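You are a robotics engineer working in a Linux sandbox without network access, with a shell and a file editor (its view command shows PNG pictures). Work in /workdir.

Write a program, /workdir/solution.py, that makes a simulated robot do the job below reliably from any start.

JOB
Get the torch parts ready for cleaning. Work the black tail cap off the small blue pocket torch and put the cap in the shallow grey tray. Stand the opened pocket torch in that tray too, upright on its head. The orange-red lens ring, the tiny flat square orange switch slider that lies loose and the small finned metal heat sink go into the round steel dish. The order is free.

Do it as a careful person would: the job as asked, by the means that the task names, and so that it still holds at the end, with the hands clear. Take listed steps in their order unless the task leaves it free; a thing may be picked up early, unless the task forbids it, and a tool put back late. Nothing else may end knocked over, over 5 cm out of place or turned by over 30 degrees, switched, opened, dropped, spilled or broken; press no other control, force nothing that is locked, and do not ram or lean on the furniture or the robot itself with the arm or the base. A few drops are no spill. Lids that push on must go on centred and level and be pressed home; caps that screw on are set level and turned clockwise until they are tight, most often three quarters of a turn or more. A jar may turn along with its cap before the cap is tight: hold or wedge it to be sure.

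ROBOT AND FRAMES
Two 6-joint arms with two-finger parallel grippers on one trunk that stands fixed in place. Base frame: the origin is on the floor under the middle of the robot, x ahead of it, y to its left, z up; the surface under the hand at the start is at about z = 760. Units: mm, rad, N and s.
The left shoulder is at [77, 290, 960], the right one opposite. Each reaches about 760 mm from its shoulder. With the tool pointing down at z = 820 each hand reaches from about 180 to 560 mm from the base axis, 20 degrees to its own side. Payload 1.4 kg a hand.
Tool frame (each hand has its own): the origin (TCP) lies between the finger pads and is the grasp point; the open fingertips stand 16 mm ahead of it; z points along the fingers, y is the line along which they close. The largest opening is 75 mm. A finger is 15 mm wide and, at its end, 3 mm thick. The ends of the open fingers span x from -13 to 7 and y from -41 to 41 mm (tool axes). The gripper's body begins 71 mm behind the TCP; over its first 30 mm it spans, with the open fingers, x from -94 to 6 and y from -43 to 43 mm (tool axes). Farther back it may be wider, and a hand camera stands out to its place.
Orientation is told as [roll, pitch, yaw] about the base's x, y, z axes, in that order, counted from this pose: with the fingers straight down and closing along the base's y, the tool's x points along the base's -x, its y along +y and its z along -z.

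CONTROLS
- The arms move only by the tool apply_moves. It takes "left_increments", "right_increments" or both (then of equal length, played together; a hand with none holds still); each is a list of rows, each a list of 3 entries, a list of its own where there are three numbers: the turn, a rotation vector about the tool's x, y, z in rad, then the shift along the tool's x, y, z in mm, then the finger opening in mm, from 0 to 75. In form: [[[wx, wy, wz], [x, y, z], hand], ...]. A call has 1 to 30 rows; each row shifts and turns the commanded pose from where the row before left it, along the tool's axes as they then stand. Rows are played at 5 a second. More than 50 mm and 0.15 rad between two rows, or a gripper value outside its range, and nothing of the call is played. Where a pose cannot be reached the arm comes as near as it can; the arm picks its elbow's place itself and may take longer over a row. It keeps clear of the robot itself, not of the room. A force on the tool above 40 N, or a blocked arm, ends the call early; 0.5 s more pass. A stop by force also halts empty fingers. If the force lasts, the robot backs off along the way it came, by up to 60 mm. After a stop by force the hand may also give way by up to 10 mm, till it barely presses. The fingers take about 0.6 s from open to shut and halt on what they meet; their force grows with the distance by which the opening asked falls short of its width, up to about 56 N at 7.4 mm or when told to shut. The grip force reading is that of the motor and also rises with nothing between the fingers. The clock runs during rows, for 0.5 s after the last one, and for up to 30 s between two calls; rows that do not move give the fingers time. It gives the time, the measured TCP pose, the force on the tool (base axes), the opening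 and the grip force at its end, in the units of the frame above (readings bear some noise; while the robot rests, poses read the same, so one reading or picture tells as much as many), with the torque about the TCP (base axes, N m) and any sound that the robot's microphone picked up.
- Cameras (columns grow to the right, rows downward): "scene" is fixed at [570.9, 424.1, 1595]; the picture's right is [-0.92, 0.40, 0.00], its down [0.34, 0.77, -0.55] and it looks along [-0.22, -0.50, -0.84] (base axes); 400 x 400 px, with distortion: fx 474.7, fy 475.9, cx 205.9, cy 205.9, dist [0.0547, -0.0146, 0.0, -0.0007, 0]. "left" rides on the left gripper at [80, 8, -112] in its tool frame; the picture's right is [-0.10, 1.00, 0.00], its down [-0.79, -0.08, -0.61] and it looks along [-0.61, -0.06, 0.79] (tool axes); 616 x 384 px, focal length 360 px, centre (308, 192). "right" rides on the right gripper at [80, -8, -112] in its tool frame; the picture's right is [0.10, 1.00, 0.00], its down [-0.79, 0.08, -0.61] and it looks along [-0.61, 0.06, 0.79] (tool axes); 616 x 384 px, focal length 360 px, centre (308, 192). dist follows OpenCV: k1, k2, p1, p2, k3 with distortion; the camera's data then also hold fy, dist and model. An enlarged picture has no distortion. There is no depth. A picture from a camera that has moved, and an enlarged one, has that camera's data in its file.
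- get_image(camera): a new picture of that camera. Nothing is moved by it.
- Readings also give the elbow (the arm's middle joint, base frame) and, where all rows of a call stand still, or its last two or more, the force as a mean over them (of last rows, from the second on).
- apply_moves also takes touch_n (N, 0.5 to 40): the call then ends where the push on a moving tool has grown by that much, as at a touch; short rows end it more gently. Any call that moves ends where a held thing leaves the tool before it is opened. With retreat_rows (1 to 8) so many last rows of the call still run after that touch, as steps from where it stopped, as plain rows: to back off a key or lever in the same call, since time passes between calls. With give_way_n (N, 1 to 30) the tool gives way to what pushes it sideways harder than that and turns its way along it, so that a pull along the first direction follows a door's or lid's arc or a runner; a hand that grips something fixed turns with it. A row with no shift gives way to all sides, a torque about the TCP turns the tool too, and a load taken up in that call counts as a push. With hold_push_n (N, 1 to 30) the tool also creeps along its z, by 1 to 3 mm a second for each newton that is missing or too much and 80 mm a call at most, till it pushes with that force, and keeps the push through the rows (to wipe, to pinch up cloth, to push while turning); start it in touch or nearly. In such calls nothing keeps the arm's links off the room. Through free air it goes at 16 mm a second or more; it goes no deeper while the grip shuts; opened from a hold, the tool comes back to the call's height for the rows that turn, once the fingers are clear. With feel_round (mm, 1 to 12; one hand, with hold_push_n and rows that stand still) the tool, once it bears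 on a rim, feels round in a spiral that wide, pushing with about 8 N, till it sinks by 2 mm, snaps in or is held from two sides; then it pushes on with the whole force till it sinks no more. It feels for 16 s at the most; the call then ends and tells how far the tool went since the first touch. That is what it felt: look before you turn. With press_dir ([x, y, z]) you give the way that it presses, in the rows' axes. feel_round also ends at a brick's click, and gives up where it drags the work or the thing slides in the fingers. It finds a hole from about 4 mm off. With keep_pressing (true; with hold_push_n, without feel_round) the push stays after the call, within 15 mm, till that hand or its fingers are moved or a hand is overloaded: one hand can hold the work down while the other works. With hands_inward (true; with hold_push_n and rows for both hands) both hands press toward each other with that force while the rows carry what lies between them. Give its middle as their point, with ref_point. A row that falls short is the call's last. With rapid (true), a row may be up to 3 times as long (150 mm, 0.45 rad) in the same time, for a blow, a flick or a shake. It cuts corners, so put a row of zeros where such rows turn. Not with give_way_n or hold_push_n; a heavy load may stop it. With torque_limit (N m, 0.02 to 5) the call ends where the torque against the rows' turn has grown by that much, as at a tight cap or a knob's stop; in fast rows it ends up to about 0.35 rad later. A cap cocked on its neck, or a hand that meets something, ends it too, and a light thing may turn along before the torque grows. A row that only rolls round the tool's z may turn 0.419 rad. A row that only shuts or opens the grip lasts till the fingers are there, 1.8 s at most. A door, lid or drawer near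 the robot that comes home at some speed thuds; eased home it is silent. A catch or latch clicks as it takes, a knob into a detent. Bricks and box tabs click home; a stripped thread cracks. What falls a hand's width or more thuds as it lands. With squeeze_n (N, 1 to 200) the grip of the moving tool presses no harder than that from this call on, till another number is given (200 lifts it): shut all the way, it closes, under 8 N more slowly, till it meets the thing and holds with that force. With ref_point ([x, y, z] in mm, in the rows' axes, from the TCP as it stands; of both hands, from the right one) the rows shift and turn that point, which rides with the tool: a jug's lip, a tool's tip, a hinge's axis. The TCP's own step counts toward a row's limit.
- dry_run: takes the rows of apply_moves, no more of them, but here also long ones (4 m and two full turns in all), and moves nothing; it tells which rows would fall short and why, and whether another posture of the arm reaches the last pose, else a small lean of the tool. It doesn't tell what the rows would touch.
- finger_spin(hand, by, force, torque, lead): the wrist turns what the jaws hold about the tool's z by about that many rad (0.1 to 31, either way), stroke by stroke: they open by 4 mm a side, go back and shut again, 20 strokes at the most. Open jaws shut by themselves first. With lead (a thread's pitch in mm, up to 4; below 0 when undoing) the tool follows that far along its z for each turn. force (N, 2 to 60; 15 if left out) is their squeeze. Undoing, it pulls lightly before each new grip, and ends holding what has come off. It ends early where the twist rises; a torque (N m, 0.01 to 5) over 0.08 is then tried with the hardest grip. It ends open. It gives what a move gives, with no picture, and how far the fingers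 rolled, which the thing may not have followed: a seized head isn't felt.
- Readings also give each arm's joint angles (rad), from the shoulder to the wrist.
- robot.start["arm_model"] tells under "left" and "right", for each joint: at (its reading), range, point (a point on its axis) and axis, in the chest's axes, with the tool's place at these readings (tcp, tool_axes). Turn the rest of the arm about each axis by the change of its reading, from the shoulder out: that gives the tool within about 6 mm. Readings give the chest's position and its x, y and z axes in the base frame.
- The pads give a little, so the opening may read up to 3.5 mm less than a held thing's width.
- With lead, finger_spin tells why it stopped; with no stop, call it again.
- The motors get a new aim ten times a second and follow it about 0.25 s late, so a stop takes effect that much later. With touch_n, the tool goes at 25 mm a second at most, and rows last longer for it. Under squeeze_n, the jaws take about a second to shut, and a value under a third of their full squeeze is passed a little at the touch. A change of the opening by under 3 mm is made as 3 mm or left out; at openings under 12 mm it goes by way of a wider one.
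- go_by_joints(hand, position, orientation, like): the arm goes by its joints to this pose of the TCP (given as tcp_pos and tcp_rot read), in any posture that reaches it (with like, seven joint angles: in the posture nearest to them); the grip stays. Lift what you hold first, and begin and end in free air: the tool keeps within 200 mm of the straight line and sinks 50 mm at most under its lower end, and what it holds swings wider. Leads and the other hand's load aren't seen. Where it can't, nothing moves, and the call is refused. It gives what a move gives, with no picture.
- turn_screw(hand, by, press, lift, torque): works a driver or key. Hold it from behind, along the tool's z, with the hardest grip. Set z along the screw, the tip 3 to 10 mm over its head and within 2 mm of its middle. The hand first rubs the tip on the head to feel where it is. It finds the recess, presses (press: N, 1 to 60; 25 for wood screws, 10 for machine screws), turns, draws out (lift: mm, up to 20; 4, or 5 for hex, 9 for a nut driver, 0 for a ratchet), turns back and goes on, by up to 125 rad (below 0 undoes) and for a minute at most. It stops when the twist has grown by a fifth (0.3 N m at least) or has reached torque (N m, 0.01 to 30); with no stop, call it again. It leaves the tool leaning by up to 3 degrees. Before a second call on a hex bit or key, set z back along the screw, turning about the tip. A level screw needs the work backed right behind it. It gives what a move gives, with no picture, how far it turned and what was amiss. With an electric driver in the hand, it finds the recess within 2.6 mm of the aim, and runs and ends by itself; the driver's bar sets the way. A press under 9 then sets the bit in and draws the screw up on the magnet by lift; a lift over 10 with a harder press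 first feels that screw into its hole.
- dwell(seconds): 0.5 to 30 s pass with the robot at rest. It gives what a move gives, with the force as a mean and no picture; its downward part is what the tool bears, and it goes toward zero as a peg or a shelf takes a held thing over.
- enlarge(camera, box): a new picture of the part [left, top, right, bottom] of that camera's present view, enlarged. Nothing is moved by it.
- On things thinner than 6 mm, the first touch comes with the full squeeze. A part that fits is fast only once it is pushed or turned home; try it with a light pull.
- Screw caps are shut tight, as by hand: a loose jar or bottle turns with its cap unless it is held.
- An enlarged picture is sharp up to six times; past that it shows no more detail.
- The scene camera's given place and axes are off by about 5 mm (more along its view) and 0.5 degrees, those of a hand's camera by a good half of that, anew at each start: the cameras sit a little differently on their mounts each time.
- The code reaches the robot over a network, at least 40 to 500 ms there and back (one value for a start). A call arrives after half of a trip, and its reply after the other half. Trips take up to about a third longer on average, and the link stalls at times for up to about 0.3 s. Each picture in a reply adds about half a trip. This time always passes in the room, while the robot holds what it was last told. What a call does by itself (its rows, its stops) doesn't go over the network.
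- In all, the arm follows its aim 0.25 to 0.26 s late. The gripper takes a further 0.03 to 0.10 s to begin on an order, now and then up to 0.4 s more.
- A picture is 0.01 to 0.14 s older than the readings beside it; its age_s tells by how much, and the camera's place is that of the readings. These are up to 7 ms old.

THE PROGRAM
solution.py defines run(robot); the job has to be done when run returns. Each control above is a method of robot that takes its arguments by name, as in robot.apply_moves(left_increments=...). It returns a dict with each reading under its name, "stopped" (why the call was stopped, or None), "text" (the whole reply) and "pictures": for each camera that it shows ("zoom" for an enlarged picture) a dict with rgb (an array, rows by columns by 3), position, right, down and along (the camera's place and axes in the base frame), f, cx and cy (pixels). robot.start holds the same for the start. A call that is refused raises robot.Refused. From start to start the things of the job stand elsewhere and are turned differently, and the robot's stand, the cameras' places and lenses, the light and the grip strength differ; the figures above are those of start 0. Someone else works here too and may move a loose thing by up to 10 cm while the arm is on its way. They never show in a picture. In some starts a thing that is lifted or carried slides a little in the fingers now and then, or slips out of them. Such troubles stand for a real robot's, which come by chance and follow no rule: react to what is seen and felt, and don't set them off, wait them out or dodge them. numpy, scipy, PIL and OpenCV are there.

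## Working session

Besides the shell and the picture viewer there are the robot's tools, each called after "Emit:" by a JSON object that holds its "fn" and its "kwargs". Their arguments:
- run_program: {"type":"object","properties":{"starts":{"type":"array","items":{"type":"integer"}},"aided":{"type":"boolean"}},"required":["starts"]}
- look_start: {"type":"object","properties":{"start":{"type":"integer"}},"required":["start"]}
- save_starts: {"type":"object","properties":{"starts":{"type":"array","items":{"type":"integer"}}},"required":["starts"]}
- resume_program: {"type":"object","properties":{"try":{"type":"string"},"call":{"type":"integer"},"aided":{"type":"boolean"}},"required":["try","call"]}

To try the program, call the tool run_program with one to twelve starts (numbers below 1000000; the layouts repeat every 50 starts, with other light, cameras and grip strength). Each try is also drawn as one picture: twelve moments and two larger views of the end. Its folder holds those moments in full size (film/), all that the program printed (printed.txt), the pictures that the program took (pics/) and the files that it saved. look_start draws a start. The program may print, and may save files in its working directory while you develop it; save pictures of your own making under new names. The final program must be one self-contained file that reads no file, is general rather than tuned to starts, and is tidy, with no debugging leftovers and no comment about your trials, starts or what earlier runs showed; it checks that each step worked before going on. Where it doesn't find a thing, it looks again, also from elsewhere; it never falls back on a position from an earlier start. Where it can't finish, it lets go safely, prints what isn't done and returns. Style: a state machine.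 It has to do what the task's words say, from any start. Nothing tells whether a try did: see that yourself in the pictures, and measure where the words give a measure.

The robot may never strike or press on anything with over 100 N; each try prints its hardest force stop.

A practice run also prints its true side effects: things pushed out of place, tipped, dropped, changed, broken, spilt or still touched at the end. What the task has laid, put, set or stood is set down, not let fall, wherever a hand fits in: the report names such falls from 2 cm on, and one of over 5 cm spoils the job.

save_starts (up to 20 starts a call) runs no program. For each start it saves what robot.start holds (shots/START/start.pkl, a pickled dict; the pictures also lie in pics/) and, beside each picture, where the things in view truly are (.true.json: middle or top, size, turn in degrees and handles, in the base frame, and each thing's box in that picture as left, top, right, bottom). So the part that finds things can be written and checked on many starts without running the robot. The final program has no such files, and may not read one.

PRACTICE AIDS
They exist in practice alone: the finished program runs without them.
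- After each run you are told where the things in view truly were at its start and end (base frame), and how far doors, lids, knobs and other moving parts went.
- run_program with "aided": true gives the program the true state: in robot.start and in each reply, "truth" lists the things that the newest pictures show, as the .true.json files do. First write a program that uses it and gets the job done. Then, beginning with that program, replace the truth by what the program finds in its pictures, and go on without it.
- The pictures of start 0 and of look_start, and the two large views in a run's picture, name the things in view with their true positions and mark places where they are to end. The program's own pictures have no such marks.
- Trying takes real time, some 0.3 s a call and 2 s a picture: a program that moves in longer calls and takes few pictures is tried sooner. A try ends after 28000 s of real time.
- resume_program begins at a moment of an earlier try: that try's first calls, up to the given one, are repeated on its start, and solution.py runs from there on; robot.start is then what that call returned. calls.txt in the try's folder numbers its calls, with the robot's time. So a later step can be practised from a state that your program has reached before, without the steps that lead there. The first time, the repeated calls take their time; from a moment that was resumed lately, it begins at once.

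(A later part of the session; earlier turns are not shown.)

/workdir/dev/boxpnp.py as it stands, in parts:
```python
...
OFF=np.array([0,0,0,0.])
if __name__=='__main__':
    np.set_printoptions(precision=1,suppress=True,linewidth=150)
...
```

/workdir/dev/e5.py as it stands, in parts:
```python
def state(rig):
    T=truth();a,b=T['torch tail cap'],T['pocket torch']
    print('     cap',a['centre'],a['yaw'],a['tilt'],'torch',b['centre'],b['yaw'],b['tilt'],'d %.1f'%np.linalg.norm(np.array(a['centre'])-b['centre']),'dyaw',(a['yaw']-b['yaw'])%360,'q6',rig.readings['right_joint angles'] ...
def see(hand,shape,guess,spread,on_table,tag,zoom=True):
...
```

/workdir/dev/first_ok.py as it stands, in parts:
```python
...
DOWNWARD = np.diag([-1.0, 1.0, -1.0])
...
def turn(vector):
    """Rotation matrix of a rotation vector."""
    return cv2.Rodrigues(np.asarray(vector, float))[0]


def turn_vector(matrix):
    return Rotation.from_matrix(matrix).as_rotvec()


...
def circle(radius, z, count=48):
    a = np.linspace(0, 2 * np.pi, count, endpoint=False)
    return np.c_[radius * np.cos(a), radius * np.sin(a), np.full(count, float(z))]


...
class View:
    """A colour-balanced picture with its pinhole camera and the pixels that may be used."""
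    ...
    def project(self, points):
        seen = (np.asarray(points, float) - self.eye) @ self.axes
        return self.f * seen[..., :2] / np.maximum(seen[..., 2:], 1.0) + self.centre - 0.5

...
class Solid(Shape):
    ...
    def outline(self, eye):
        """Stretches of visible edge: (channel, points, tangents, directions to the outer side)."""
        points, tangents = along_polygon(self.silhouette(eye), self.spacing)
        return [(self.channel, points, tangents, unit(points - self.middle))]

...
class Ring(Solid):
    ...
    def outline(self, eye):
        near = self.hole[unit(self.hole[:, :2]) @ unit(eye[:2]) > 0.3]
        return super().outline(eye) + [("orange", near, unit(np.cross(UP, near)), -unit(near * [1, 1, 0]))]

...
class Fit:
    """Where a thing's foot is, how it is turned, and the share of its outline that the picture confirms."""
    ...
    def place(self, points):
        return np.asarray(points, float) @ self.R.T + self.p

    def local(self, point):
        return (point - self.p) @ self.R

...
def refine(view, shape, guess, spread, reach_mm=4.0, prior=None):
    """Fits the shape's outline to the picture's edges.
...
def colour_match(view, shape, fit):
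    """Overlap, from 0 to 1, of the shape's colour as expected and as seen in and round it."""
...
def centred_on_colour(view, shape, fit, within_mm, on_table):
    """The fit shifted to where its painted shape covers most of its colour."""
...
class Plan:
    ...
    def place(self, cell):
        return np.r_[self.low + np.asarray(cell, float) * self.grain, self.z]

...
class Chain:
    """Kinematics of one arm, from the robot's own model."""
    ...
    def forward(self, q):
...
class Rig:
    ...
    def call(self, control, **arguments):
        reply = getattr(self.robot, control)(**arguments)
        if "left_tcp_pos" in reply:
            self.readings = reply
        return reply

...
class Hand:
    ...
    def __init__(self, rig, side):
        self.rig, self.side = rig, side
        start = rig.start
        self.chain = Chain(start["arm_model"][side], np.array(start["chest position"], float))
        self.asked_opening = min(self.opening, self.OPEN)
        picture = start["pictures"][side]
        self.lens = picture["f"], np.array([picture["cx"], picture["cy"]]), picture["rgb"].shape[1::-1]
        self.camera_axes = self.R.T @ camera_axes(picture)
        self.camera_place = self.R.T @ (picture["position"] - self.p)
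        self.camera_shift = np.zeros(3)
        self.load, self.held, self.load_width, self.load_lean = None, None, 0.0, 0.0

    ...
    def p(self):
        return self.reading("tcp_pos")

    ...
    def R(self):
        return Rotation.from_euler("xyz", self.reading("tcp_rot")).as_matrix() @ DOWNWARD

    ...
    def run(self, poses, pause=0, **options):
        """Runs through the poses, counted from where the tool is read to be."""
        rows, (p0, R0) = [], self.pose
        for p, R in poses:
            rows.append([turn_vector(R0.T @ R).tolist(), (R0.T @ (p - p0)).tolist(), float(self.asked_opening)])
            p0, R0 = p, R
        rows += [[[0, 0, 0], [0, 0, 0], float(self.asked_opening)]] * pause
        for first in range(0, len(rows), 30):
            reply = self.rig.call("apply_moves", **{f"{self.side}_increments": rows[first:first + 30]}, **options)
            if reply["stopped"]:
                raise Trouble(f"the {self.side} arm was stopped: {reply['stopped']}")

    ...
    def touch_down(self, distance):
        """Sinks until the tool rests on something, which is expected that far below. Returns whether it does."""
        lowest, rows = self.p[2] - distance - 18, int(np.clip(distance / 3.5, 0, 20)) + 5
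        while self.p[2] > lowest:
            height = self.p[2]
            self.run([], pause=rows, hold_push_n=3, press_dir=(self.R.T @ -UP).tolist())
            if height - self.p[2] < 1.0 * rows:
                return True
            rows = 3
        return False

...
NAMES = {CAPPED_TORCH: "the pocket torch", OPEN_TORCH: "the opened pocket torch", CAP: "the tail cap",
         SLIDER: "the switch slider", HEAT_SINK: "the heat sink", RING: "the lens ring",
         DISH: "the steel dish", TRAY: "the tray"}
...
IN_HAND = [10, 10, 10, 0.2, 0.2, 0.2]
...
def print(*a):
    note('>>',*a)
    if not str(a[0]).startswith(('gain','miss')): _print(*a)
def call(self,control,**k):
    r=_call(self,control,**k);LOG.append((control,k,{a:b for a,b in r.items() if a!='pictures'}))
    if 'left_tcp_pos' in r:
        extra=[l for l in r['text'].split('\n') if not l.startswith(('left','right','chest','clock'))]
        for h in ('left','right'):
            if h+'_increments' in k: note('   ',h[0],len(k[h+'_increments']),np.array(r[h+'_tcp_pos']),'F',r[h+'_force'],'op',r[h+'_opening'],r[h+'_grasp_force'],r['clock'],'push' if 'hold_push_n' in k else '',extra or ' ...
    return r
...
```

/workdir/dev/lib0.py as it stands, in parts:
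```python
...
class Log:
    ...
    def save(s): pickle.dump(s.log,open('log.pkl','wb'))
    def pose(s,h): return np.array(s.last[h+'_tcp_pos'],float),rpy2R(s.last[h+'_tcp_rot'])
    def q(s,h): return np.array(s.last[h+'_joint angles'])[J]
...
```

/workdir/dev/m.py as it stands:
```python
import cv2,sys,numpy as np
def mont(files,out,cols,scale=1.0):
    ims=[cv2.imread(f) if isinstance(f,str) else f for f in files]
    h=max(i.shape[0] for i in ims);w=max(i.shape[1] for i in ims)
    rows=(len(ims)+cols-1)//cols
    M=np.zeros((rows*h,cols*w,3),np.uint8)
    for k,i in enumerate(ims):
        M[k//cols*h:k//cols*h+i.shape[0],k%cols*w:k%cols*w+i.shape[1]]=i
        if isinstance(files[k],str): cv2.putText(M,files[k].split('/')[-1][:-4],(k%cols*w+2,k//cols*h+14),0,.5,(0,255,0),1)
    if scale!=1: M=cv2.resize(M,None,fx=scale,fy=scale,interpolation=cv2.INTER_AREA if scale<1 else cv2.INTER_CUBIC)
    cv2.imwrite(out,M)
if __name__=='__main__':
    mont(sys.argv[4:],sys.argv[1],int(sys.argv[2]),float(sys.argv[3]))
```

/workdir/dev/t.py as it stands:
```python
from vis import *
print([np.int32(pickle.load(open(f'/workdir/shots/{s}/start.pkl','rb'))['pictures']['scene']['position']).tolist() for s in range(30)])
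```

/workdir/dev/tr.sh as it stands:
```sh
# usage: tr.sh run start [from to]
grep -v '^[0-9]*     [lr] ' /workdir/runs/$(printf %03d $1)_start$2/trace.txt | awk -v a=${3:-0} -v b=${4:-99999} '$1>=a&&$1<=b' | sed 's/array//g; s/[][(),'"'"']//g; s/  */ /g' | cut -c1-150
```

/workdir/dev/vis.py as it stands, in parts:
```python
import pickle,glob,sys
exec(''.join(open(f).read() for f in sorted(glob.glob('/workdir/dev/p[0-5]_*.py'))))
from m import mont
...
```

View /tmp/m.png

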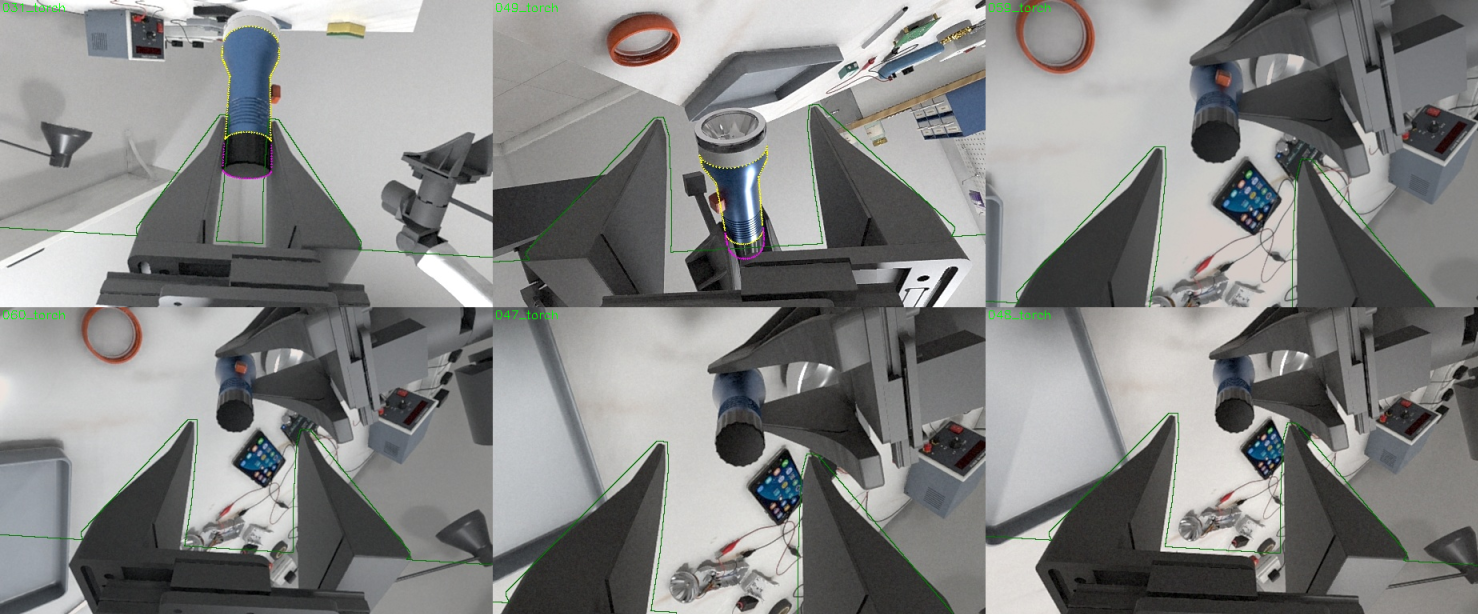

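```bash
cd /workdir/dev; cat vis.py | head -60; cat > rp.py <<'E'
# replay a saved find
import sys,pickle,glob,os
src=''.join(open(f).read() for f in sorted(glob.glob('/workdir/dev/p[0-5]_*.py')))
exec(src)
np.set_printoptions(precision=2,suppress=True,linewidth=200)
BY={v:k for k,v in NAMES.items()}
def load(f):
    rgb,eye,axes,ff,c,us,name,g,a,k,fn,res=pickle.load(open(f,'rb'))
    return View(rgb,eye,axes,ff,c,us),BY[name],Fit(*g),a,k,fn,res and Fit(*res)
def draw(view,items,g=.7):
    im=(255*np.clip(view.rgb[:,:,::-1]/230,0,1)**g).astype(np.uint8).copy()
    e=cv2.morphologyEx(np.uint8(view.usable),cv2.MORPH_GRADIENT,np.ones((2,2),np.uint8))>0; im[e]=(0,120,0)
    for shape,fit in items:
        if fit is None: continue
        for ch,P,T,O in shape.outline(fit.local(view.eye)):
            for u in view.project(fit.place(P)):
                cv2.circle(im,tuple(np.int32(np.clip(u,-5000,5000)*8).tolist()),5,{'blue':(0,255,255),'dark':(255,0,255)}.get(ch,(0,255,0)),-1,shift=3)
    return im
def sheet(ims,cols,out='/tmp/m.png',s=1.0):
    h=max(i.shape[0] for i in ims);w=max(i.shape[1] for i in ims);rows=(len(ims)+cols-1)//cols
    M=np.zeros((rows*h,cols*w,3),np.uint8)
    for k,i in enumerate(ims): M[k//cols*h:k//cols*h+i.shape[0],k%cols*w:k%cols*w+i.shape[1]]=i
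    cv2.imwrite(out,cv2.resize(M,None,fx=s,fy=s,interpolation=cv2.INTER_AREA))
def label(im,t): cv2.putText(im,t,(4,16),0,.55,(0,0,255),1);return im
E
cat > t1.py <<'E'
from rp import *
ims=[]
for f in ['4/dbg/059','5/dbg/047']:
    v,sh,g,a,k,fn,res=load('/workdir/runs/014_start'+f+'_torch.pkl')
    ims.append(draw(v,[(sh,g)]))
    m=np.zeros_like(ims[-1]);m[v.colours['blue']]=(255,0,0);m[v.colours['dark']]=(90,90,90);ims.append(m)
    st=centred_on_colour(v,sh,g,20,False)
    fit=refine(v,sh,st,IN_HAND,5);fit=refine(v,sh,fit,IN_HAND,2,st)
    print(colour_match(v,sh,st),colour_match(v,sh,fit),fit.support,fit.shown,fit.p-g.p)
    ims.append(draw(v,[(sh,fit)]))
sheet(ims,3,s=.8)
E
python3 t1.py; for s in 1 2 3 6; do sh tr.sh 14 $s | sed -n '/== unscrew/,/== put_cap/p' | grep -v '=='; echo; done
```

```text
import pickle,glob,sys
exec(''.join(open(f).read() for f in sorted(glob.glob('/workdir/dev/p[0-5]_*.py'))))
from m import mont
np.set_printoptions(precision=1,suppress=True,linewidth=170)
def V(p): return View(p['rgb'],p['position'],camera_axes(p),p['f'],(p['cx'],p['cy']))
def draw(view,items,k=1,g=.7):
    im=(255*np.clip(view.rgb[:,:,::-1]/230,0,1)**g).astype(np.uint8).copy()
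    im[~view.usable]//=2; im[~view.usable,1]+=30
    im=cv2.resize(im,None,fx=k,fy=k,interpolation=cv2.INTER_CUBIC)
    for shape,fit in items:
        if fit is None: continue
        for ch,P,T,O in shape.outline(fit.local(view.eye)):
            for u in view.project(fit.place(P)):
                cv2.circle(im,tuple(np.int32(np.clip((u+.5)*k-.5,-5000,5000)*8).tolist()),6,{'blue':(0,255,255),'dark':(255,0,255)}.get(ch,(0,255,0)),-1,shift=3)
    return im
def runlog(n): return pickle.load(open(glob.glob(f'/workdir/runs/{n:03d}_*')[0]+'/log.pkl','rb'))
def data(s,run=10): return pickle.load(open(f'/workdir/runs/{run:03d}_start{s}/data.pkl','rb'))
SS=[0,1,3,4,5,6,7,8,9,10,11]
bgr=lambda p: np.ascontiguousarray(p['rgb'][:,:,::-1])
def tfit(d,name):
    t=d['truth'][name];return Fit([t['centre'][0],t['centre'][1],TABLE],turn(UP*deg(t['yaw'])))
def HV(e):
    p=list(e[0].values())[0];return View(p['rgb'],e[1],camera_axes(p),p['f'],(p['cx'],p['cy']),e[2])
def crop(v,im,pt,r,k=1):
    c=((v.project(pt)+.5)*k).astype(int);im=cv2.copyMakeBorder(im,r+500,r+500,r+500,r+500,0);c=np.clip(c+500,0,None)
    return im[c[1]:c[1]+2*r,c[0]:c[0]+2*r]
def mosaic(tiles):
    f=tiles[0]['f']
    corners=np.array([[-t['cx']*f/t['f'],-t['cy']*f/t['f']] for t in tiles]);lo=corners.min(0);size=np.ceil(corners.max(0)+400-lo).astype(int)
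    rgb=np.zeros((size[1],size[0],4),np.uint8)
    for t,c in zip(tiles,corners):
        k=f/t['f'];M=np.c_[np.eye(2)*k,c-lo+.5*k-.5]
        cv2.warpAffine(np.dstack([t['rgb'],np.ones((400,400),np.uint8)]),M,tuple(size),rgb,cv2.INTER_LINEAR,cv2.BORDER_TRANSPARENT)
    return View(rgb[...,:3],tiles[0]['position'],camera_axes(tiles[0]),f,-lo,rgb[...,3]>0)
0.42720255523023687 0.42780172413793105 0.7516339869281046 1.0 [ 0.36 -4.53 -9.99]
0.4421168687982359 0.4699469652327637 0.7094594594594594 1.0 [ 5.89  0.05 -1.25]
54 see torch 460.7 -34.8 836.1 d 4.6 -2.6 -12.6 -16.5 -31.9 41 0.68
56 see torch 457.5 -32.4 834.8 d -3.2 2.4 -1.3 -15.9 -32.1 42 0.61
58 see torch 457.3 -32. 835.5 d -0.2 0.4 0.7 -16. -32.3 41 0.71
61 >> gain 2.2 24.1
65 see torch 459.6 -31. 835.1 d 2.3 1. -0.4 -15.6 -32.6 41 0.65
71 see torch 459.2 -30.9 834.8 d -0.4 0.1 -0.3 -15.7 -32.6 41 0.7
74 >> gain 2.5 23.9
78 see torch 457.7 -32.9 835.9 d -1.5 -2. 1.1 -16.2 -32.7 41 0.78
81 see torch 458.1 -33. 836.1 d 0.3 -0.1 0.2 -16. -32.7 41 0.67
84 >> gain 21.2 23.9
86 see torch 457.9 -28.1 839.1 d -0.2 4.9 3. -16.1 -32.9 41 0.87

51 see torch 466.3 -32.4 842.8 d 6.2 0.4 -3.6 -19.4 -31.2 16 0.7
54 see torch 464.1 -30.4 841.9 d -2.2 2. -0.9 -19. -31.4 16 0.71
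58 see torch 463.5 -30.9 841.7 d -0.6 -0.6 -0.2 -18.7 -31.5 17 0.73
61 >> gain 2.3 23.8
65 see torch 463.4 -37. 846.1 d -0.1 -6.1 4.5 -19.7 -31.1 16 0.77
68 see torch 464.6 -36.9 846.1 d 1.2 0.2 -0. -19.8 -30.9 16 0.69
71 >> gain 2.0 23.8
75 see torch 463.5 -38.7 851. d -1.1 -1.8 4.9 -20.1 -31. 16 0.73
78 see torch 463.9 -38.4 851.4 d 0.4 0.3 0.3 -20.2 -30.9 16 0.7
81 >> gain 21.1 23.8
83 see torch 461.3 -29.2 850.4 d -2.6 9.2 -0.9 -18.8 -31.8 16 0.85

54 see torch 463.5 -31.8 843.2 d 1.1 -2.5 -4.7 -19.6 -31.1 24 0.74
57 see torch 462.7 -29.1 842.7 d -0.8 2.7 -0.5 -19.3 -31.2 24 0.69
61 see torch 462.2 -29.2 842.8 d -0.5 -0.1 0.1 -19.3 -31.3 24 0.64
64 >> gain 2.5 23.8
68 see torch 461.8 -31.7 843.5 d -0.4 -2.5 0.7 -18.9 -31.3 24 0.68
73 see torch 462. -31.5 843.3 d 0.2 0.2 -0.2 -19.1 -31.1 24 0.62
76 >> gain 1.5 23.8
80 see torch 460.4 -35.7 847.1 d -1.6 -4.1 3.8 -19.5 -30.5 24 0.7
83 see torch 460.8 -35.3 847.4 d 0.4 0.3 0.3 -19.5 -30.6 24 0.71
86 >> gain 22.2 23.8
88 see torch 461.1 -30.9 846.9 d 0.3 4.5 -0.5 -19.1 -30.9 24 0.83

37 see torch 460.8 -32. 849.2 d -1.7 -2.1 -3. -19.6 -31.6 17 0.62
40 see torch 460.6 -29.2 848.6 d -0.2 2.9 -0.6 -19.3 -31.9 17 0.67
43 see torch 460.9 -29.5 848.4 d 0.3 -0.3 -0.2 -19.3 -31.8 17 0.67
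46 >> gain 2.9 24.0
50 see torch 460.3 -34.4 849.1 d -0.7 -4.9 0.7 -19.1 -31.8 17 0.7
55 see torch 460.7 -33.8 849.4 d 0.4 0.6 0.4 -19.2 -31.9 17 0.66
58 >> gain 2.4 23.8
62 see torch 459.4 -38. 852.2 d -1.2 -4.2 2.7 -19.5 -31.5 17 0.69
65 see torch 459.7 -38. 852. d 0.2 -0. -0.2 -19.6 -31.4 17 0.69
68 >> gain 22.1 24.0
70 see torch 457.5 -32.2 849.9 d -2.2 5.8 -2.1 -18.2 -32.3 18 0.9
```

View /tmp/m.png

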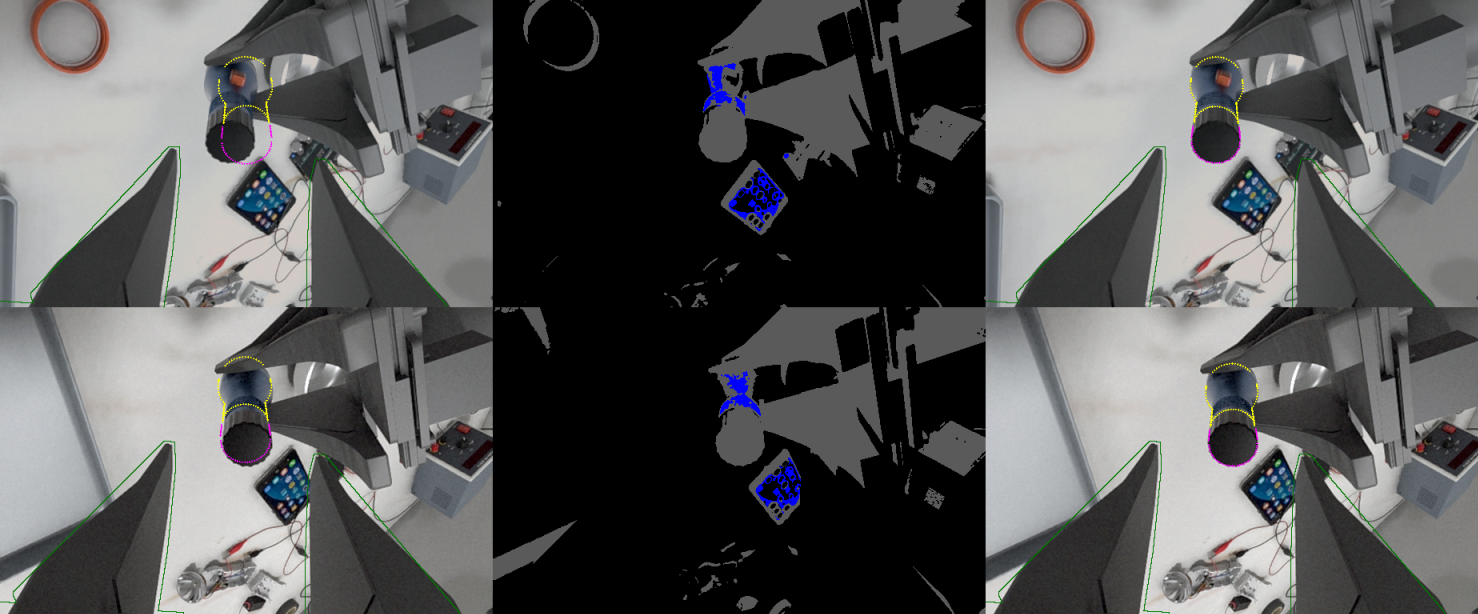

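```bash
cd /workdir/dev; sh tr.sh 14 1 | sed -n '/== put_cap/,$p' | grep -v 'see \(tray\|dish\|torch\|cap\).* 760\. d'; echo; sh tr.sh 14 6 | sed -n '/== take_part/,$p' | grep -v 'see \(tray\|dish\|torch\|cap\).* 760\. d' | head -50
```

```text
86 == put_cap
86 way 557.9 -398.8 764. az -11 0 lean 10 op 45 gap 18
94 >> miss down 3. -2.4 -0.5 -10.1 2.1 56.3
97 see cap 571. -403. 761.9 d -0.8 -5.4 -1.6 1.3 2.2 -14 0.95
97 == take_barrel
97 way 593.2 -313.7 764. az -1 0 lean 30 op 60 gap 35
101 see torch 459.8 -12.5 856.8 d 6.4 17.5 2.6 -18.8 -30.3 41 0.93
104 see torch 459.7 -13. 857.1 d -0.1 -0.5 0.4 -19. -30.6 41 0.92
109 see torch 458.1 -12. 857. d -1.6 1. -0.2 -18.9 -30.5 41 0.92
113 == stand_torch
114 see torch 458.5 -12.2 856.3 d 2.1 -0.2 1.8 -18.5 -30.4 41 0.98
114 way 593.2 -313.7 764. az -1 0 lean 30 op 60 gap 34
121 >> miss down 4.3 -2. 3.4 -0.7 0. 57.3
124 see torch 607.7 -317.1 767.5 d 0.6 -0.2 0.1 -1.6 1.7 0 0.74
124 == survey
133 see ring 471.5 -19.3 759.9 d -33.5 20.7 -0.1 -0. -0. 5 0.88
133 see torch 590.8 -327.8 759.8 d 85.8 -287.8 -0.2 0.1 0. 0 0.92
134 see sink 594. 112.6 760. d 0. 0.6 0. 0. 0. 172 0.77
135 see cap 557.1 -408.9 759.7 d -0.9 -0.9 -0.3 -0. -0. -14 0.88
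136 see slider 410.9 42.3 759.9 d 0.9 -0.7 -0.1 -0.1 0. -20 0.8
136 == take_part
136 way 410.9 42.3 759.9 az -20 16 lean 15 op 34 gap 29
138 see slider 428. 43.9 758.2 d 17.1 1.5 -1.7 0.5 -0.2 -26 1.0
140 see slider 422.1 45.6 759.3 d -5.9 1.8 1.1 -1.3 -0.8 -26 1.0
147 see slider 418.9 46.4 761.2 d 0.5 -1.3 -2.3 0.1 0.1 154 1.0
147 >> miss -5.3 2.4 -0. 3.443072431493192 -0.36784891017039406
156 see slider 418.5 45.7 761.5 d 1.9 -2. -2.2 0.1 0. 154 1.0
156 >> miss -4.4 1.8 -0. 3.6389941192246624 -0.3275473488579699
163 see slider 418.3 45.1 761.6 d 2. -1.9 -2.2 0.1 0.1 -26 1.0
163 >> miss -4. 1.8 -0. 3.8376578322753403 -0.11448961467682998
169 see slider 418.3 44.6 761.6 d 1.9 -1.6 -1.9 0. 0.1 154 1.0
169 >> miss 2.1 -1. -0. 3.5397491375327945 0.05115029892920473
171 == put_part
171 way 611.2 -19.3 766.5 az -30 0 lean 40 op 17.1 gap 8
174 see dish 618.4 -11.9 770.7 d 15. 2.9 10.7 0. 0. 0 0.6
176 see dish 615. -11.7 769. d -3.3 0.2 -1.7 0. 0. 0 0.65
179 >> miss down 5.9 -3.4 1.8 -21.3 12.3 51.8
183 == survey
192 see ring 471.5 -19.2 759.9 d -33.5 20.8 -0.1 -0. -0. 5 0.91
192 see torch 590.8 -327.8 759.8 d 85.8 -287.8 -0.2 0.1 0. 0 0.92
193 see sink 594. 112.6 760. d 0. 0.6 0. 0. 0. 172 0.78
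194 see cap 557.1 -408.8 759.7 d -0.9 -0.8 -0.3 -0. -0. -16 0.9
195 see slider 615.7 -21.4 759.9 d -1.3 0.6 -0.1 -0. -0. 156 0.45
196 see slider 738.3 -80.1 760. d 1.3 -2.1 -0. -0. -0. 103 0.44
196 == take_part
196 way 594. 112.6 760. az -8 11 lean 25 op 45 gap 37
198 see sink 614.4 119.2 760. d 20.4 6.6 0. 0. 0. 172 0.75
200 see sink 609. 120.1 760. d -5.4 0.9 0. 0. 0. 172 0.68
203 see sink 599.4 120.2 765.2 d -2.4 -1.2 0. 0. 0. 172 0.59
203 >> miss -12.8 1.4 0. 5.196575638754894 -0.20777398622080845
209 see sink 591.7 118.3 770.2 d -0.6 -3.3 0. 0. 0. 172 0.57
209 >> miss -11.8 0.1 0. 10.154394110377893 -0.09318242719465641
214 see sink 586.5 119. 773.6 d 0. -0.3 0. 0. 0. 172 0.57
214 >> miss -5.7 1.8 0. 13.641156301262981 0.07870491134459706
219 see sink 579.7 120.1 778.5 d 0.3 -0.3 0. 0. 0. 172 0.53
219 >> miss -6.7 1. 0. 18.451477242763758 -0.09318242719465641
221 >> take_part: the left fingers shut to 0.0 mm instead of 20
221 == recover
224 == survey
232 see ring 471.5 -19.3 759.9 d -33.5 20.7 -0.1 -0. 0. 5 0.9
232 see torch 590.8 -327.8 759.8 d 85.8 -287.8 -0.2 0.1 0. 0 0.91
233 see sink 594. 112.6 760. d 0. 0.6 0. 0. 0. 172 0.77
234 see cap 557. -408.8 759.7 d -1. -0.8 -0.3 -0. -0. 6 0.86
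235 see slider 615.5 -21.4 759.9 d -1.5 0.6 -0.1 -0. 0. 157 0.51
236 see slider 738.3 -80. 760. d 1.3 -2. -0. -0. -0. 103 0.44
236 == take_part
236 way 594. 112.6 760. az -8 11 lean 25 op 45 gap 37
238 see sink 614.4 119.2 760. d 20.4 6.6 0. 0. 0. 172 0.75
240 see sink 609. 120.1 760. d -5.4 0.9 0. 0. 0. 172 0.68
244 see sink 599.6 120.3 765. d -2.4 -1.2 0. 0. 0. 172 0.59
244 >> miss -13. 1.3 0. 5.013137432960889 0.07870491134459706
254 see sink 598.3 118.3 765.5 d -0.6 -2.1 0. 0. 0. 172 0.6
254 >> miss -5.7 0.4 0. 5.4738500039950395 -0.4942528837862394
262 see sink 592. 119. 769.9 d 0.3 -0.6 0. 0. 0. 172 0.59
262 >> miss -5.5 0.1 0. 9.938386194310056 -0.035886647681580404
270 see sink 599.6 117.6 765.3 d -0.3 0. 0. 0. 0. 172 0.69
270 >> miss 7.5 -0.1 0. 5.265110840567559 -0.20777398622080845
273 == put_part
273 way 613.6 -20.5 766.5 az -30 0 lean 40 op 28.4 gap 3
276 see dish 619.6 -15.5 770. d 13.8 0.5 10. 0. 0. 0 0.66
278 see dish 617.3 -13.1 768.9 d -2.3 2.4 -1.1 0. 0. 0 0.69
284 >> miss down 9.7 -5.3 5. -14.2 8. 54.9
288 == survey
297 see ring 471.5 -19.3 759.9 d -33.5 20.7 -0.1 -0. -0. 5 0.89
297 see torch 590.8 -327.8 759.8 d 85.8 -287.8 -0.2 0.1 0. 0 0.92
298 see sink None
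299 see sink None
300 see sink None
301 see sink None
302 see sink None
303 see sink None
304 see cap 557. -408.8 759.7 d -1. -0.8 -0.3 -0. -0. 21 0.88
305 see slider 738.3 -80.1 760. d 1.3 -2.1 -0. -0. -0. 103 0.42
305 == take_part
305 way 471.5 -19.3 759.9 az -40 -2 lean 15 op 75 gap 23
307 see ring 483.8 -17.4 765.6 d 12.3 1.8 5.7 -5.3 2. 9 0.83
309 see ring None
309 >> take_part: the lens ring is not where it was
309 == recover
312 == survey
321 see ring 447.4 -107.2 759.9 d -57.6 -67.2 -0.1 -0. -0. 12 0.89
321 see torch 590.8 -327.8 759.8 d 85.8 -287.8 -0.2 0.1 0. 0 0.91
322 see sink None
323 see sink None
324 see sink None
325 see sink None
326 see sink None
327 see sink None
328 see cap 557. -408.9 759.7 d -1. -0.9 -0.3 -0. -0. -28 0.9
329 see slider 738.3 -80.1 760. d 1.3 -2.1 -0. -0. -0. 103 0.42
329 == take_part
329 way 447.4 -107.2 759.9 az -48 -2 lean 25 op 75 gap 63
331 see ring 457.2 -108. 770.9 d 9.8 -0.8 11. -1.9 0. 7 0.81
333 see ring 453.6 -106.3 769.1 d -3.6 1.6 -1.8 -3.5 2. 11 0.69
337 see ring 452.5 -106.3 767.7 d -1.8 0.8 -0.7 -0.8 0.1 6 0.76
337 >> miss -4.4 1.7 -0. 8.415749946114602 0.30596100108972396
344 see ring None
344 >> take_part: the lens ring is not where it was
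344 == recover
347 == survey
356 see ring 447.4 -107.2 759.9 d -57.6 -67.2 -0.1 -0. -0. 12 0.93
356 see torch 590.8 -327.8 759.8 d 85.8 -287.8 -0.2 0.1 0. 0 0.91
357 see sink None
358 see sink None
359 see sink None
360 see sink None
361 see sink None
362 see sink None
363 see cap 557.1 -408.8 759.7 d -0.9 -0.8 -0.3 -0. -0. 4 0.88
364 see slider 738.3 -80.1 760. d 1.3 -2.1 -0. -0. -0. 102 0.45
364 == take_part
364 way 447.4 -107.2 759.9 az -48 -1 lean 25 op 75 gap 63
366 see ring 457.2 -107.7 771. d 9.8 -0.5 11.1 -2. -0.2 15 0.81
368 see ring 454. -105.6 768.9 d -3.2 2.1 -2.1 -3.5 2. 11 0.69
372 see ring 452.2 -106.1 767.9 d -2.1 0. -0.6 -0.7 0. 12 0.74
372 >> miss -3.8 1.6 -0. 8.494391871209132 0.09327676201929652
378 see ring 450.7 -107.3 769.5 d 3.6 -7.5 -4.1 -0.6 -0. 4 0.7
378 >> miss -3. 2.1 -0. 13.535654015612295 -0.07861057651995695
382 see ring 450.5 -107.5 769.3 d 3.8 -5.1 -4.4 -0.5 -0. -3 0.69
382 >> miss -2.7 1.9 -0. 13.670504492155146 -0.07861057651995695
389 see ring 449.3 -103.8 771.6 d 4.1 -2.8 -3.3 0.1 -0.6 -30 0.5
389 >> miss -2.2 4.3 -0. 14.867724432734121 -0.021314797006855502
391 >> take_part: the left fingers shut to 0.0 mm instead of 50
391 == recover
394 == survey
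402 see ring 451.6 -121.2 759.9 d -53.4 -81.2 -0.1 -0. -0. 0 0.93
402 see torch 590.7 -327.7 759.8 d 85.7 -287.7 -0.2 0.1 0. 0 0.94
403 see sink None
404 see sink None
405 see sink None
406 see sink None
407 see sink None
408 see sink None
409 see cap 557.1 -408.9 759.7 d -0.9 -0.9 -0.3 -0. -0. 1 0.9
410 see slider 738.3 -80.1 760. d 1.3 -2.1 -0. -0. -0. 103 0.42
410 == take_part
410 way 451.6 -121.2 759.9 az -45 2 lean 25 op 75 gap 63
412 see ring 461.4 -122.1 771.4 d 9.8 -1. 11.4 -1.7 0. -5 0.81
414 see ring 457.7 -119.7 769.6 d -3.7 2.5 -1.8 -3.5 1.9 -1 0.69
421 see ring None
421 >> take_part: the lens ring is not where it was
421 == recover
424 == survey
432 see ring 451.6 -121.2 759.9 d -53.4 -81.2 -0.1 -0. -0. 0 0.94
432 see torch 590.8 -327.8 759.8 d 85.8 -287.8 -0.2 0.1 0. 0 0.92
433 see sink None
434 see sink None
435 see sink None
436 see sink None
437 see sink None
438 see sink None
439 see cap 557. -408.9 759.7 d -1. -0.9 -0.3 -0. -0. 31 0.89
440 see slider 738.2 -80.1 760. d 1.2 -2.1 -0. -0. -0. 100 0.45
440 == take_part
440 way 451.6 -121.2 759.9 az -45 2 lean 25 op 75 gap 63
442 see ring 461.2 -122.2 772. d 9.6 -1. 12. -1.6 0.2 -1 0.79
444 see ring 458. -119.7 769.4 d -3.3 2.5 -2.6 -3.5 2. 6 0.66
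451 see ring 456.2 -120.7 769.1 d -1.4 -1.5 -0.7 -0.8 0.1 -2 0.74
451 >> miss -4.2 0.6 -0. 9.813166275038611 -0.06455151490432466
456 see ring 455.1 -122. 768.9 d -0.5 -1.8 -0.7 -0.7 0.1 -5 0.7
456 >> miss -1.6 -2.1 -0. 9.61075053854097 0.16463160314803027
458 == put_part
458 way 613.7 -19.7 766.5 az -30 0 lean 40 op 58.4 gap -1
461 see dish 625.9 -15.7 768.3 d 16.5 1.5 8.3 0. 0. 0 0.61
463 see dish 621.5 -14.2 770.1 d -4.4 1.4 1.9 0. 0. 0 0.64
469 >> miss down 6.4 -2.5 12.8 -14.5 7.8 54.9
473 == survey
482 see ring None
482 see torch 590.8 -327.8 759.8 d 85.8 -287.8 -0.2 0.1 0. 0 0.91
483 see sink None
484 see sink None
485 see sink None
486 see sink None
487 see sink None
488 see sink None
489 see cap 557. -408.8 759.7 d -1. -0.8 -0.3 -0. -0. -22 0.85
490 see slider None
491 see slider 615.1 -19.4 760. d 1.1 4.6 0. 0. -0. 79 0.58
492 see slider None
493 see slider None
494 see slider None
495 see slider 737.4 -75.7 760. d 0.4 2.3 -0. -0. -0. 101 0.45
495 >> done the tail cap np.True_ True the opened pocket torch np.True_ True the switch slider True False the heat sink True False the lens ring True 

119 == take_part
119 way 325.3 308.4 759.9 az 13 11 lean 15 op 39 gap 84
121 see slider 329.3 306.3 752.5 d 3.9 -2.1 -7.3 11.5 2.6 107 1.0
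123 see slider 324.8 305.8 757.9 d -4.4 -0.6 5.3 4.1 1. 107 1.0
127 see slider 324.7 305.2 757.6 d 2. 0. -2.5 0.4 0.2 -73 1.0
127 >> miss -2.8 -0.4 -0. 0.046598852277952574 -0.21521858590324336
129 == put_part
129 way 549.6 231.7 766.5 az -8 0 lean 25 op 22.3 gap 13
132 see dish 543.3 224.8 760.3 d -1.3 -7.6 0.3 0. 0. 0 0.78
134 see dish 544.4 224.4 761.9 d 1.1 -0.4 1.6 0. 0. 0 0.79
138 >> miss down 0.5 -0.9 -2.3 -9.3 1.2 56.5
142 == survey
151 see ring 417.2 90.4 760. d -87.8 130.4 -0. 0. 0. -1 0.93
151 see torch 424.8 -260.9 759.9 d -80.2 -220.9 -0.1 0. -0.1 0 0.89
152 see sink 506.2 364.6 760. d 1.2 -2.4 0. 0. 0. 140 0.81
153 see cap 509.2 -292.1 759.7 d -0.8 -2.1 -0.3 -0. -0. 8 1.0
154 see slider 736.7 -69.5 760. d 2.7 6.5 -0. -0. -0. 80 0.45
155 see slider 545.3 229.3 759.9 d 0.3 -0.7 -0.1 -0. -0. 90 0.56
156 see slider 738. -63.9 760. d -11. -25.9 0. 0. 0. 60 0.49
157 see slider 717.4 18.7 760. d -0.6 3.7 -0. -0. -0. 100 0.51
158 see slider 648.3 35.9 760. d -1.7 -0.1 0. -0. -0. 11 0.52
159 see slider None
159 == take_part
159 way 506.2 364.6 760. az -40 -48 lean 15 op 45 gap 27
161 see sink 505. 358.9 760. d -1.2 -5.7 0. 0. 0. 136 0.75
163 see sink None
163 >> take_part: the heat sink is not where it was
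163 == recover
166 == survey
175 see ring 417.2 90.4 760. d -87.8 130.4 -0. 0. 0. -1 0.94
175 see torch 424.7 -260.9 759.9 d -80.3 -220.9 -0.1 0. -0. 0 0.89
176 see sink None
177 see sink 492.9 283.7 760. d -2.1 -6.3 0. 0. 0. 144 0.81
178 see cap 509.2 -292.1 759.8 d -0.8 -2.1 -0.2 -0. -0. 21 0.99
179 see slider 736.8 -69.3 760. d 2.8 6.7 -0. -0. -0. 80 0.46
180 see slider 545.3 229.3 759.9 d 0.3 -0.7 -0.1 -0. -0. 90 0.58
181 see slider 737.9 -64. 760. d -11.1 -26. 0. 0. 0. 60 0.49
182 see slider 717.4 18.7 760. d -0.6 3.7 -0. -0. -0. 100 0.51
183 see slider 648.3 35.9 760. d -1.7 -0.1 0. -0. -0. 11 0.52
184 see slider None
184 == take_part
184 way 492.9 283.7 760. az -36 -34 lean 45 op 45 gap 13
186 see sink 492.9 276.8 760. d 0. -6.9 0. 0. 0. 140 0.64
188 see sink 494.4 274.7 760. d 1.5 -2.1 0. 0. 0. 140 0.59
192 see sink None
192 >> take_part: the heat sink is not where it was
192 == recover
195 == survey
204 see ring 417.2 90.4 760. d -87.8 130.4 -0. 0. 0. -1 0.93
204 see torch 424.7 -260.9 759.9 d -80.3 -220.9 -0.1 0.1 -0.1 0 0.89
```

```bash
cd /workdir; awk '$1>=196&&$1<=221' runs/014_start1/trace.txt | cut -c1-250;  awk '$1>=331&&$1<=345' runs/014_start1/trace.txt | cut -c1-250; python3 dev/m.py /tmp/m.png 3 0.8 runs/014_start1/dbg/{203_sink,219_sink,337_ring,344_ring}.jpg runs/014_start6/dbg/{188,192}_sink.jpg
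```

```text
196  see slider (array([738.3, -80.1, 760. ]), 'd', array([ 1.3, -2.1, -0. ]), array([-0., -0.]), 103, 0.44)
196 == take_part
196  way [594.  112.6 760. ] az -8 11 lean 25 op 45 gap 37
197     l 21 [531.  123.3 898.8] F [-10.0, 4.8, -2.1] op 44.7 0.0 302.4  
198  see sink (array([614.4, 119.2, 760. ]), 'd', array([20.4,  6.6,  0. ]), array([0., 0.]), 172, 0.75)
199     l 4 [594.7 119.6 813.6] F [-3.3, 0.9, 1.3] op 44.7 0.0 304.9  
200  see sink (array([609. , 120.1, 760. ]), 'd', array([-5.4,  0.9,  0. ]), array([0., 0.]), 172, 0.68)
201     l 1 [604.1 120.3 786. ] F [-12.0, 4.5, 0.6] op 44.7 0.1 306.7  
202     l 7 [606.8 119.6 781.8] F [4.3, -1.0, 4.9] op 44.7 0.0 308.9 push 
203  see sink (array([599.4, 120.2, 765.2]), 'd', array([-2.4, -1.2,  0. ]), array([0., 0.]), 172, 0.59)
203 >> miss [-12.8   1.4   0. ] 5.196575638754894 -0.20777398622080845
204     l 1 [605.  120.8 785. ] F [-13.8, 5.7, 1.2] op 44.7 0.1 310.6  
205     l 1 [593.6 123.7 783.4] F [14.6, -5.8, -2.0] op 44.7 0.1 311.7  
206     l 1 [588.5 122.9 789.4] F [-9.0, 3.2, -0.1] op 44.7 0.0 312.9  
207     l 1 [592.  121.6 791.5] F [-0.3, 0.0, -1.7] op 44.7 0.1 314.0  
208     l 7 [598.1 119.  786.7] F [1.5, -0.9, 2.0] op 44.7 0.1 316.2 push 
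209  see sink (array([591.7, 118.3, 770.2]), 'd', array([-0.6, -3.3,  0. ]), array([0., 0.]), 172, 0.57)
209 >> miss [-11.8   0.1   0. ] 10.154394110377893 -0.09318242719465641
210     l 1 [592.9 120.9 790.1] F [-5.7, 2.0, -1.7] op 44.7 0.1 318.0  
211     l 1 [583.4 121.6 793.9] F [11.9, -3.5, -2.0] op 44.7 0.1 319.1  
212     l 1 [582.3 120.1 796.3] F [6.8, -1.6, -0.7] op 44.7 0.0 320.1  
213     l 7 [586.8 118.  790.2] F [0.5, -0.5, 1.6] op 44.7 0.0 322.4 push 
214  see sink (array([586.5, 119. , 773.6]), 'd', array([ 0. , -0.3,  0. ]), array([0., 0.]), 172, 0.57)
214 >> miss [-5.7  1.8  0. ] 13.641156301262981 0.07870491134459706
215     l 1 [580.9 121.  791.3] F [0.6, 0.5, -2.4] op 44.7 0.0 324.1  
216     l 1 [579.5 120.6 803.2] F [8.9, -2.6, -0.2] op 44.7 0.0 325.2  
217     l 1 [577.1 121.8 801.6] F [3.7, -0.1, -1.0] op 44.7 0.1 326.2  
218     l 7 [581.  119.9 795. ] F [-1.7, 0.9, 0.8] op 44.7 0.1 328.5 push 
219  see sink (array([579.7, 120.1, 778.5]), 'd', array([ 0.3, -0.3,  0. ]), array([0., 0.]), 172, 0.53)
219 >> miss [-6.7  1.   0. ] 18.451477242763758 -0.09318242719465641
220     l 1 [574.5 123.1 794.6] F [-0.9, 0.5, -1.8] op 44.7 0.0 330.3  
221     l 2 [577.2 122.5 797.7] F [-2.5, 0.5, -0.6] op 0.0 44.5 332.9  
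221 >> take_part: the left fingers shut to 0.0 mm instead of 20
221 == recover
331  see ring (array([ 457.2, -108. ,  770.9]), 'd', array([ 9.8, -0.8, 11. ]), array([-1.9,  0. ]), 7, 0.81)
332     l 4 [445.7 -97.3 823.3] F [-10.0, 9.1, 0.7] op 74.8 0.1 492.2  
333  see ring (array([ 453.6, -106.3,  769.1]), 'd', array([-3.6,  1.6, -1.8]), array([-3.5,  2. ]), 11, 0.69)
334     l 1 [ 451.  -101.2  795.6] F [-9.1, 8.4, 0.9] op 74.8 0.0 494.0  
335     l 7 [ 453.1 -103.9  785.2] F [-3.3, 2.5, 4.4] op 74.8 0.1 496.3 push 
336     l 3 [ 453.2 -103.9  785. ] F [1.1, -1.8, 5.3] op 74.8 0.1 497.7 push 
337  see ring (array([ 452.5, -106.3,  767.7]), 'd', array([-1.8,  0.8, -0.7]), array([-0.8,  0.1]), 6, 0.76)
337 >> miss [-4.4  1.7 -0. ] 8.415749946114602 0.30596100108972396
338     l 1 [ 451.7 -101.8  785.9] F [-7.4, 7.2, 0.4] op 74.8 0.0 499.4  
339     l 1 [ 450.1 -102.6  786.9] F [8.6, -8.5, -2.3] op 74.8 0.0 500.5  
340     l 1 [444.8 -98.6 789.2] F [8.3, -8.5, -2.0] op 74.8 0.1 501.6  
341     l 1 [445.4 -98.9 793.6] F [5.4, -5.4, -0.8] op 74.8 0.1 502.6  
342     l 1 [ 446.6 -100.3  794.6] F [5.2, -5.4, -1.3] op 74.8 0.1 503.7  
343     l 7 [ 452.  -106.   792.5] F [-1.0, 0.8, 1.0] op 74.8 0.2 506.0 push 
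344  see ring None
344 >> take_part: the lens ring is not where it was
344 == recover
345     l 2 [ 451.9 -106.   792.3] F [-0.3, 0.6, 1.9] op 74.8 0.1 507.8  
```

View /tmp/m.png

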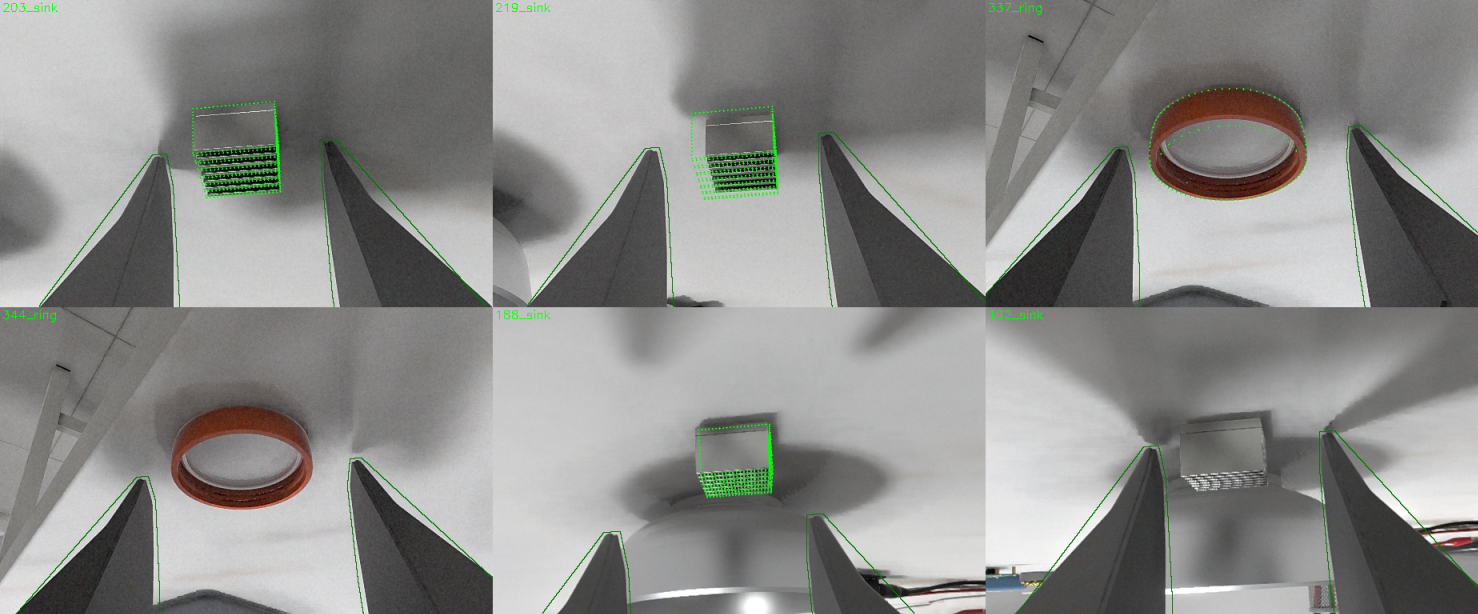

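```bash
cd /workdir/dev; cat > sysid.py <<'E'
from rp import *
import matplotlib; matplotlib.use('Agg'); import matplotlib.pyplot as plt
def pose(r,h): return np.array(r[h+'_tcp_pos']),Rotation.from_euler('xyz',r[h+'_tcp_rot']).as_matrix()@DOWNWARD
def ik(ch,p,R,q):
    q=q.copy()
    for _ in range(12):
        at,tool,axes,pts=ch.forward(q);e=np.r_[p-at,200*turn_vector(R@tool.T)]
        J=np.vstack([np.cross(axes,at-pts).T,200*axes.T]);q+=np.linalg.solve(J.T@J+np.eye(6),J.T@e)
    return q
def series(run,s,h):
    L=pickle.load(open(f'/workdir/runs/{run:03d}_start{s}/log.pkl','rb'))
    st=pickle.load(open(f'/workdir/shots/{s}/start.pkl','rb'))
    ch=Chain(st['arm_model'][h],np.array(st['chest position'],float))
    cp,cR=pose(st,h);out=[];seg=0
    for n,(c,k,r) in enumerate(L):
        if c!='apply_moves' or h+'_increments' not in k: continue
        for w,t,o in k[h+'_increments']: cp=cp+cR@t;cR=cR@turn(w)
        q=np.array(r[h+'_joint angles'])[Chain.JOINTS];p,R=pose(r,h)
        if 'hold_push_n' in k: seg+=1;cp,cR=p,R
        qm=ik(ch,p,R,q);qc=ik(ch,cp,cR,q)
        at,tool,axes,pts=ch.forward(qm);J=np.vstack([np.cross(axes,at-pts).T/1000,axes.T])
        tau=J.T@np.r_[r[h+'_force'],r[h+'_torque']]
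        out.append(np.r_[n+1,seg,'hold_push_n' in k,qm,qc-qm,tau,r[h+'_grasp_force']])
    return np.array(out)
if __name__=='__main__':
    fig,ax=plt.subplots(4,6,figsize=(18,10))
    for i,(s,h) in enumerate([(1,'left'),(1,'right'),(6,'left'),(3,'left')]):
        d=series(14,s,h)
        for j in range(6):
            m=d[:,1]==0
            ax[i,j].scatter(d[m,9+j],d[m,15+j],s=10,c=d[m,21]>5)
            ax[i,j].grid()
    plt.tight_layout();plt.savefig('/tmp/m.png',dpi=80)
    fig,ax=plt.subplots(4,6,figsize=(18,10))
    for i,(s,h) in enumerate([(1,'left'),(1,'right'),(6,'left'),(3,'left')]):
        d=series(14,s,h)
        for j in range(6):
            dq=np.r_[0,np.diff(d[:,3+j])];m=d[:,2]==0
            ax[i,j].scatter(np.clip(dq[m],-.05,.05),d[m,15+j],s=10,c=d[m,21]>5);ax[i,j].grid()
    plt.tight_layout();plt.savefig('/tmp/m2.png',dpi=80)
E
python3 sysid.py
```

```text
Traceback (most recent call last):
  File "/workdir/dev/sysid.py", line 2, in <module>
    import matplotlib; matplotlib.use('Agg'); import matplotlib.pyplot as plt
    ^^^^^^^^^^^^^^^^^
ModuleNotFoundError: No module named 'matplotlib'
```

View /tmp/m.png

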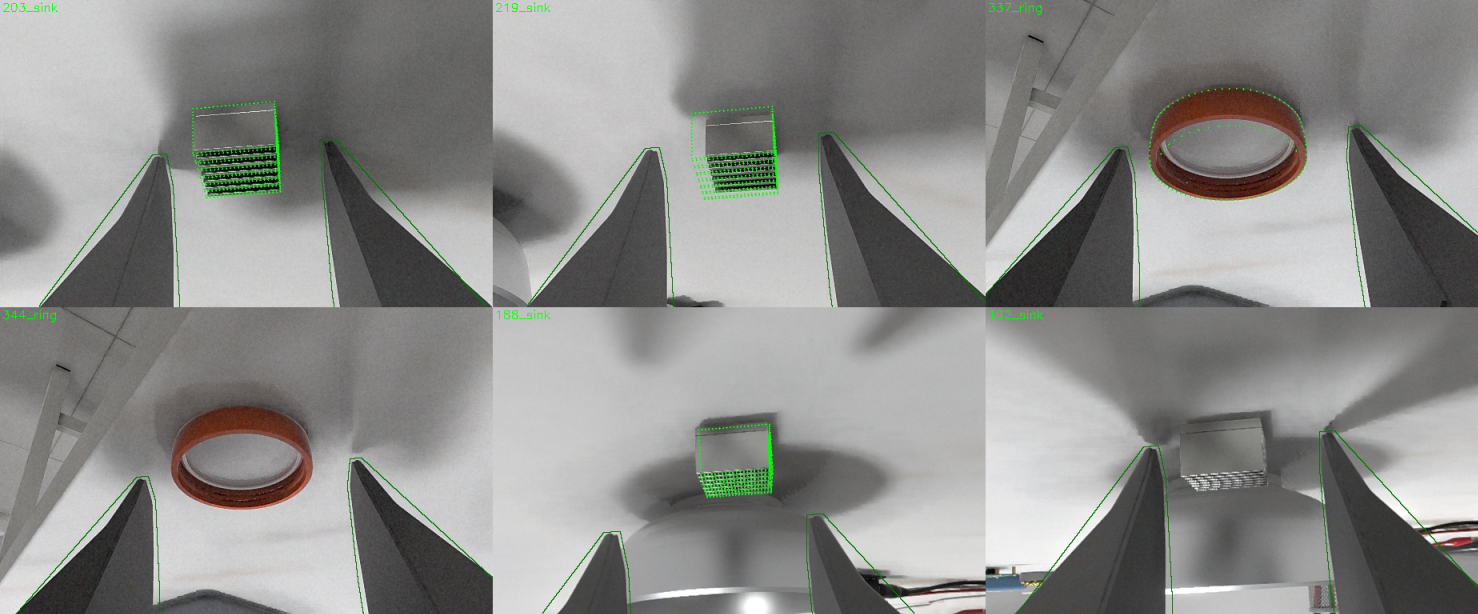

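View /tmp/m2.png

```text
The path /tmp/m2.png does not exist. Please provide a valid path.
```

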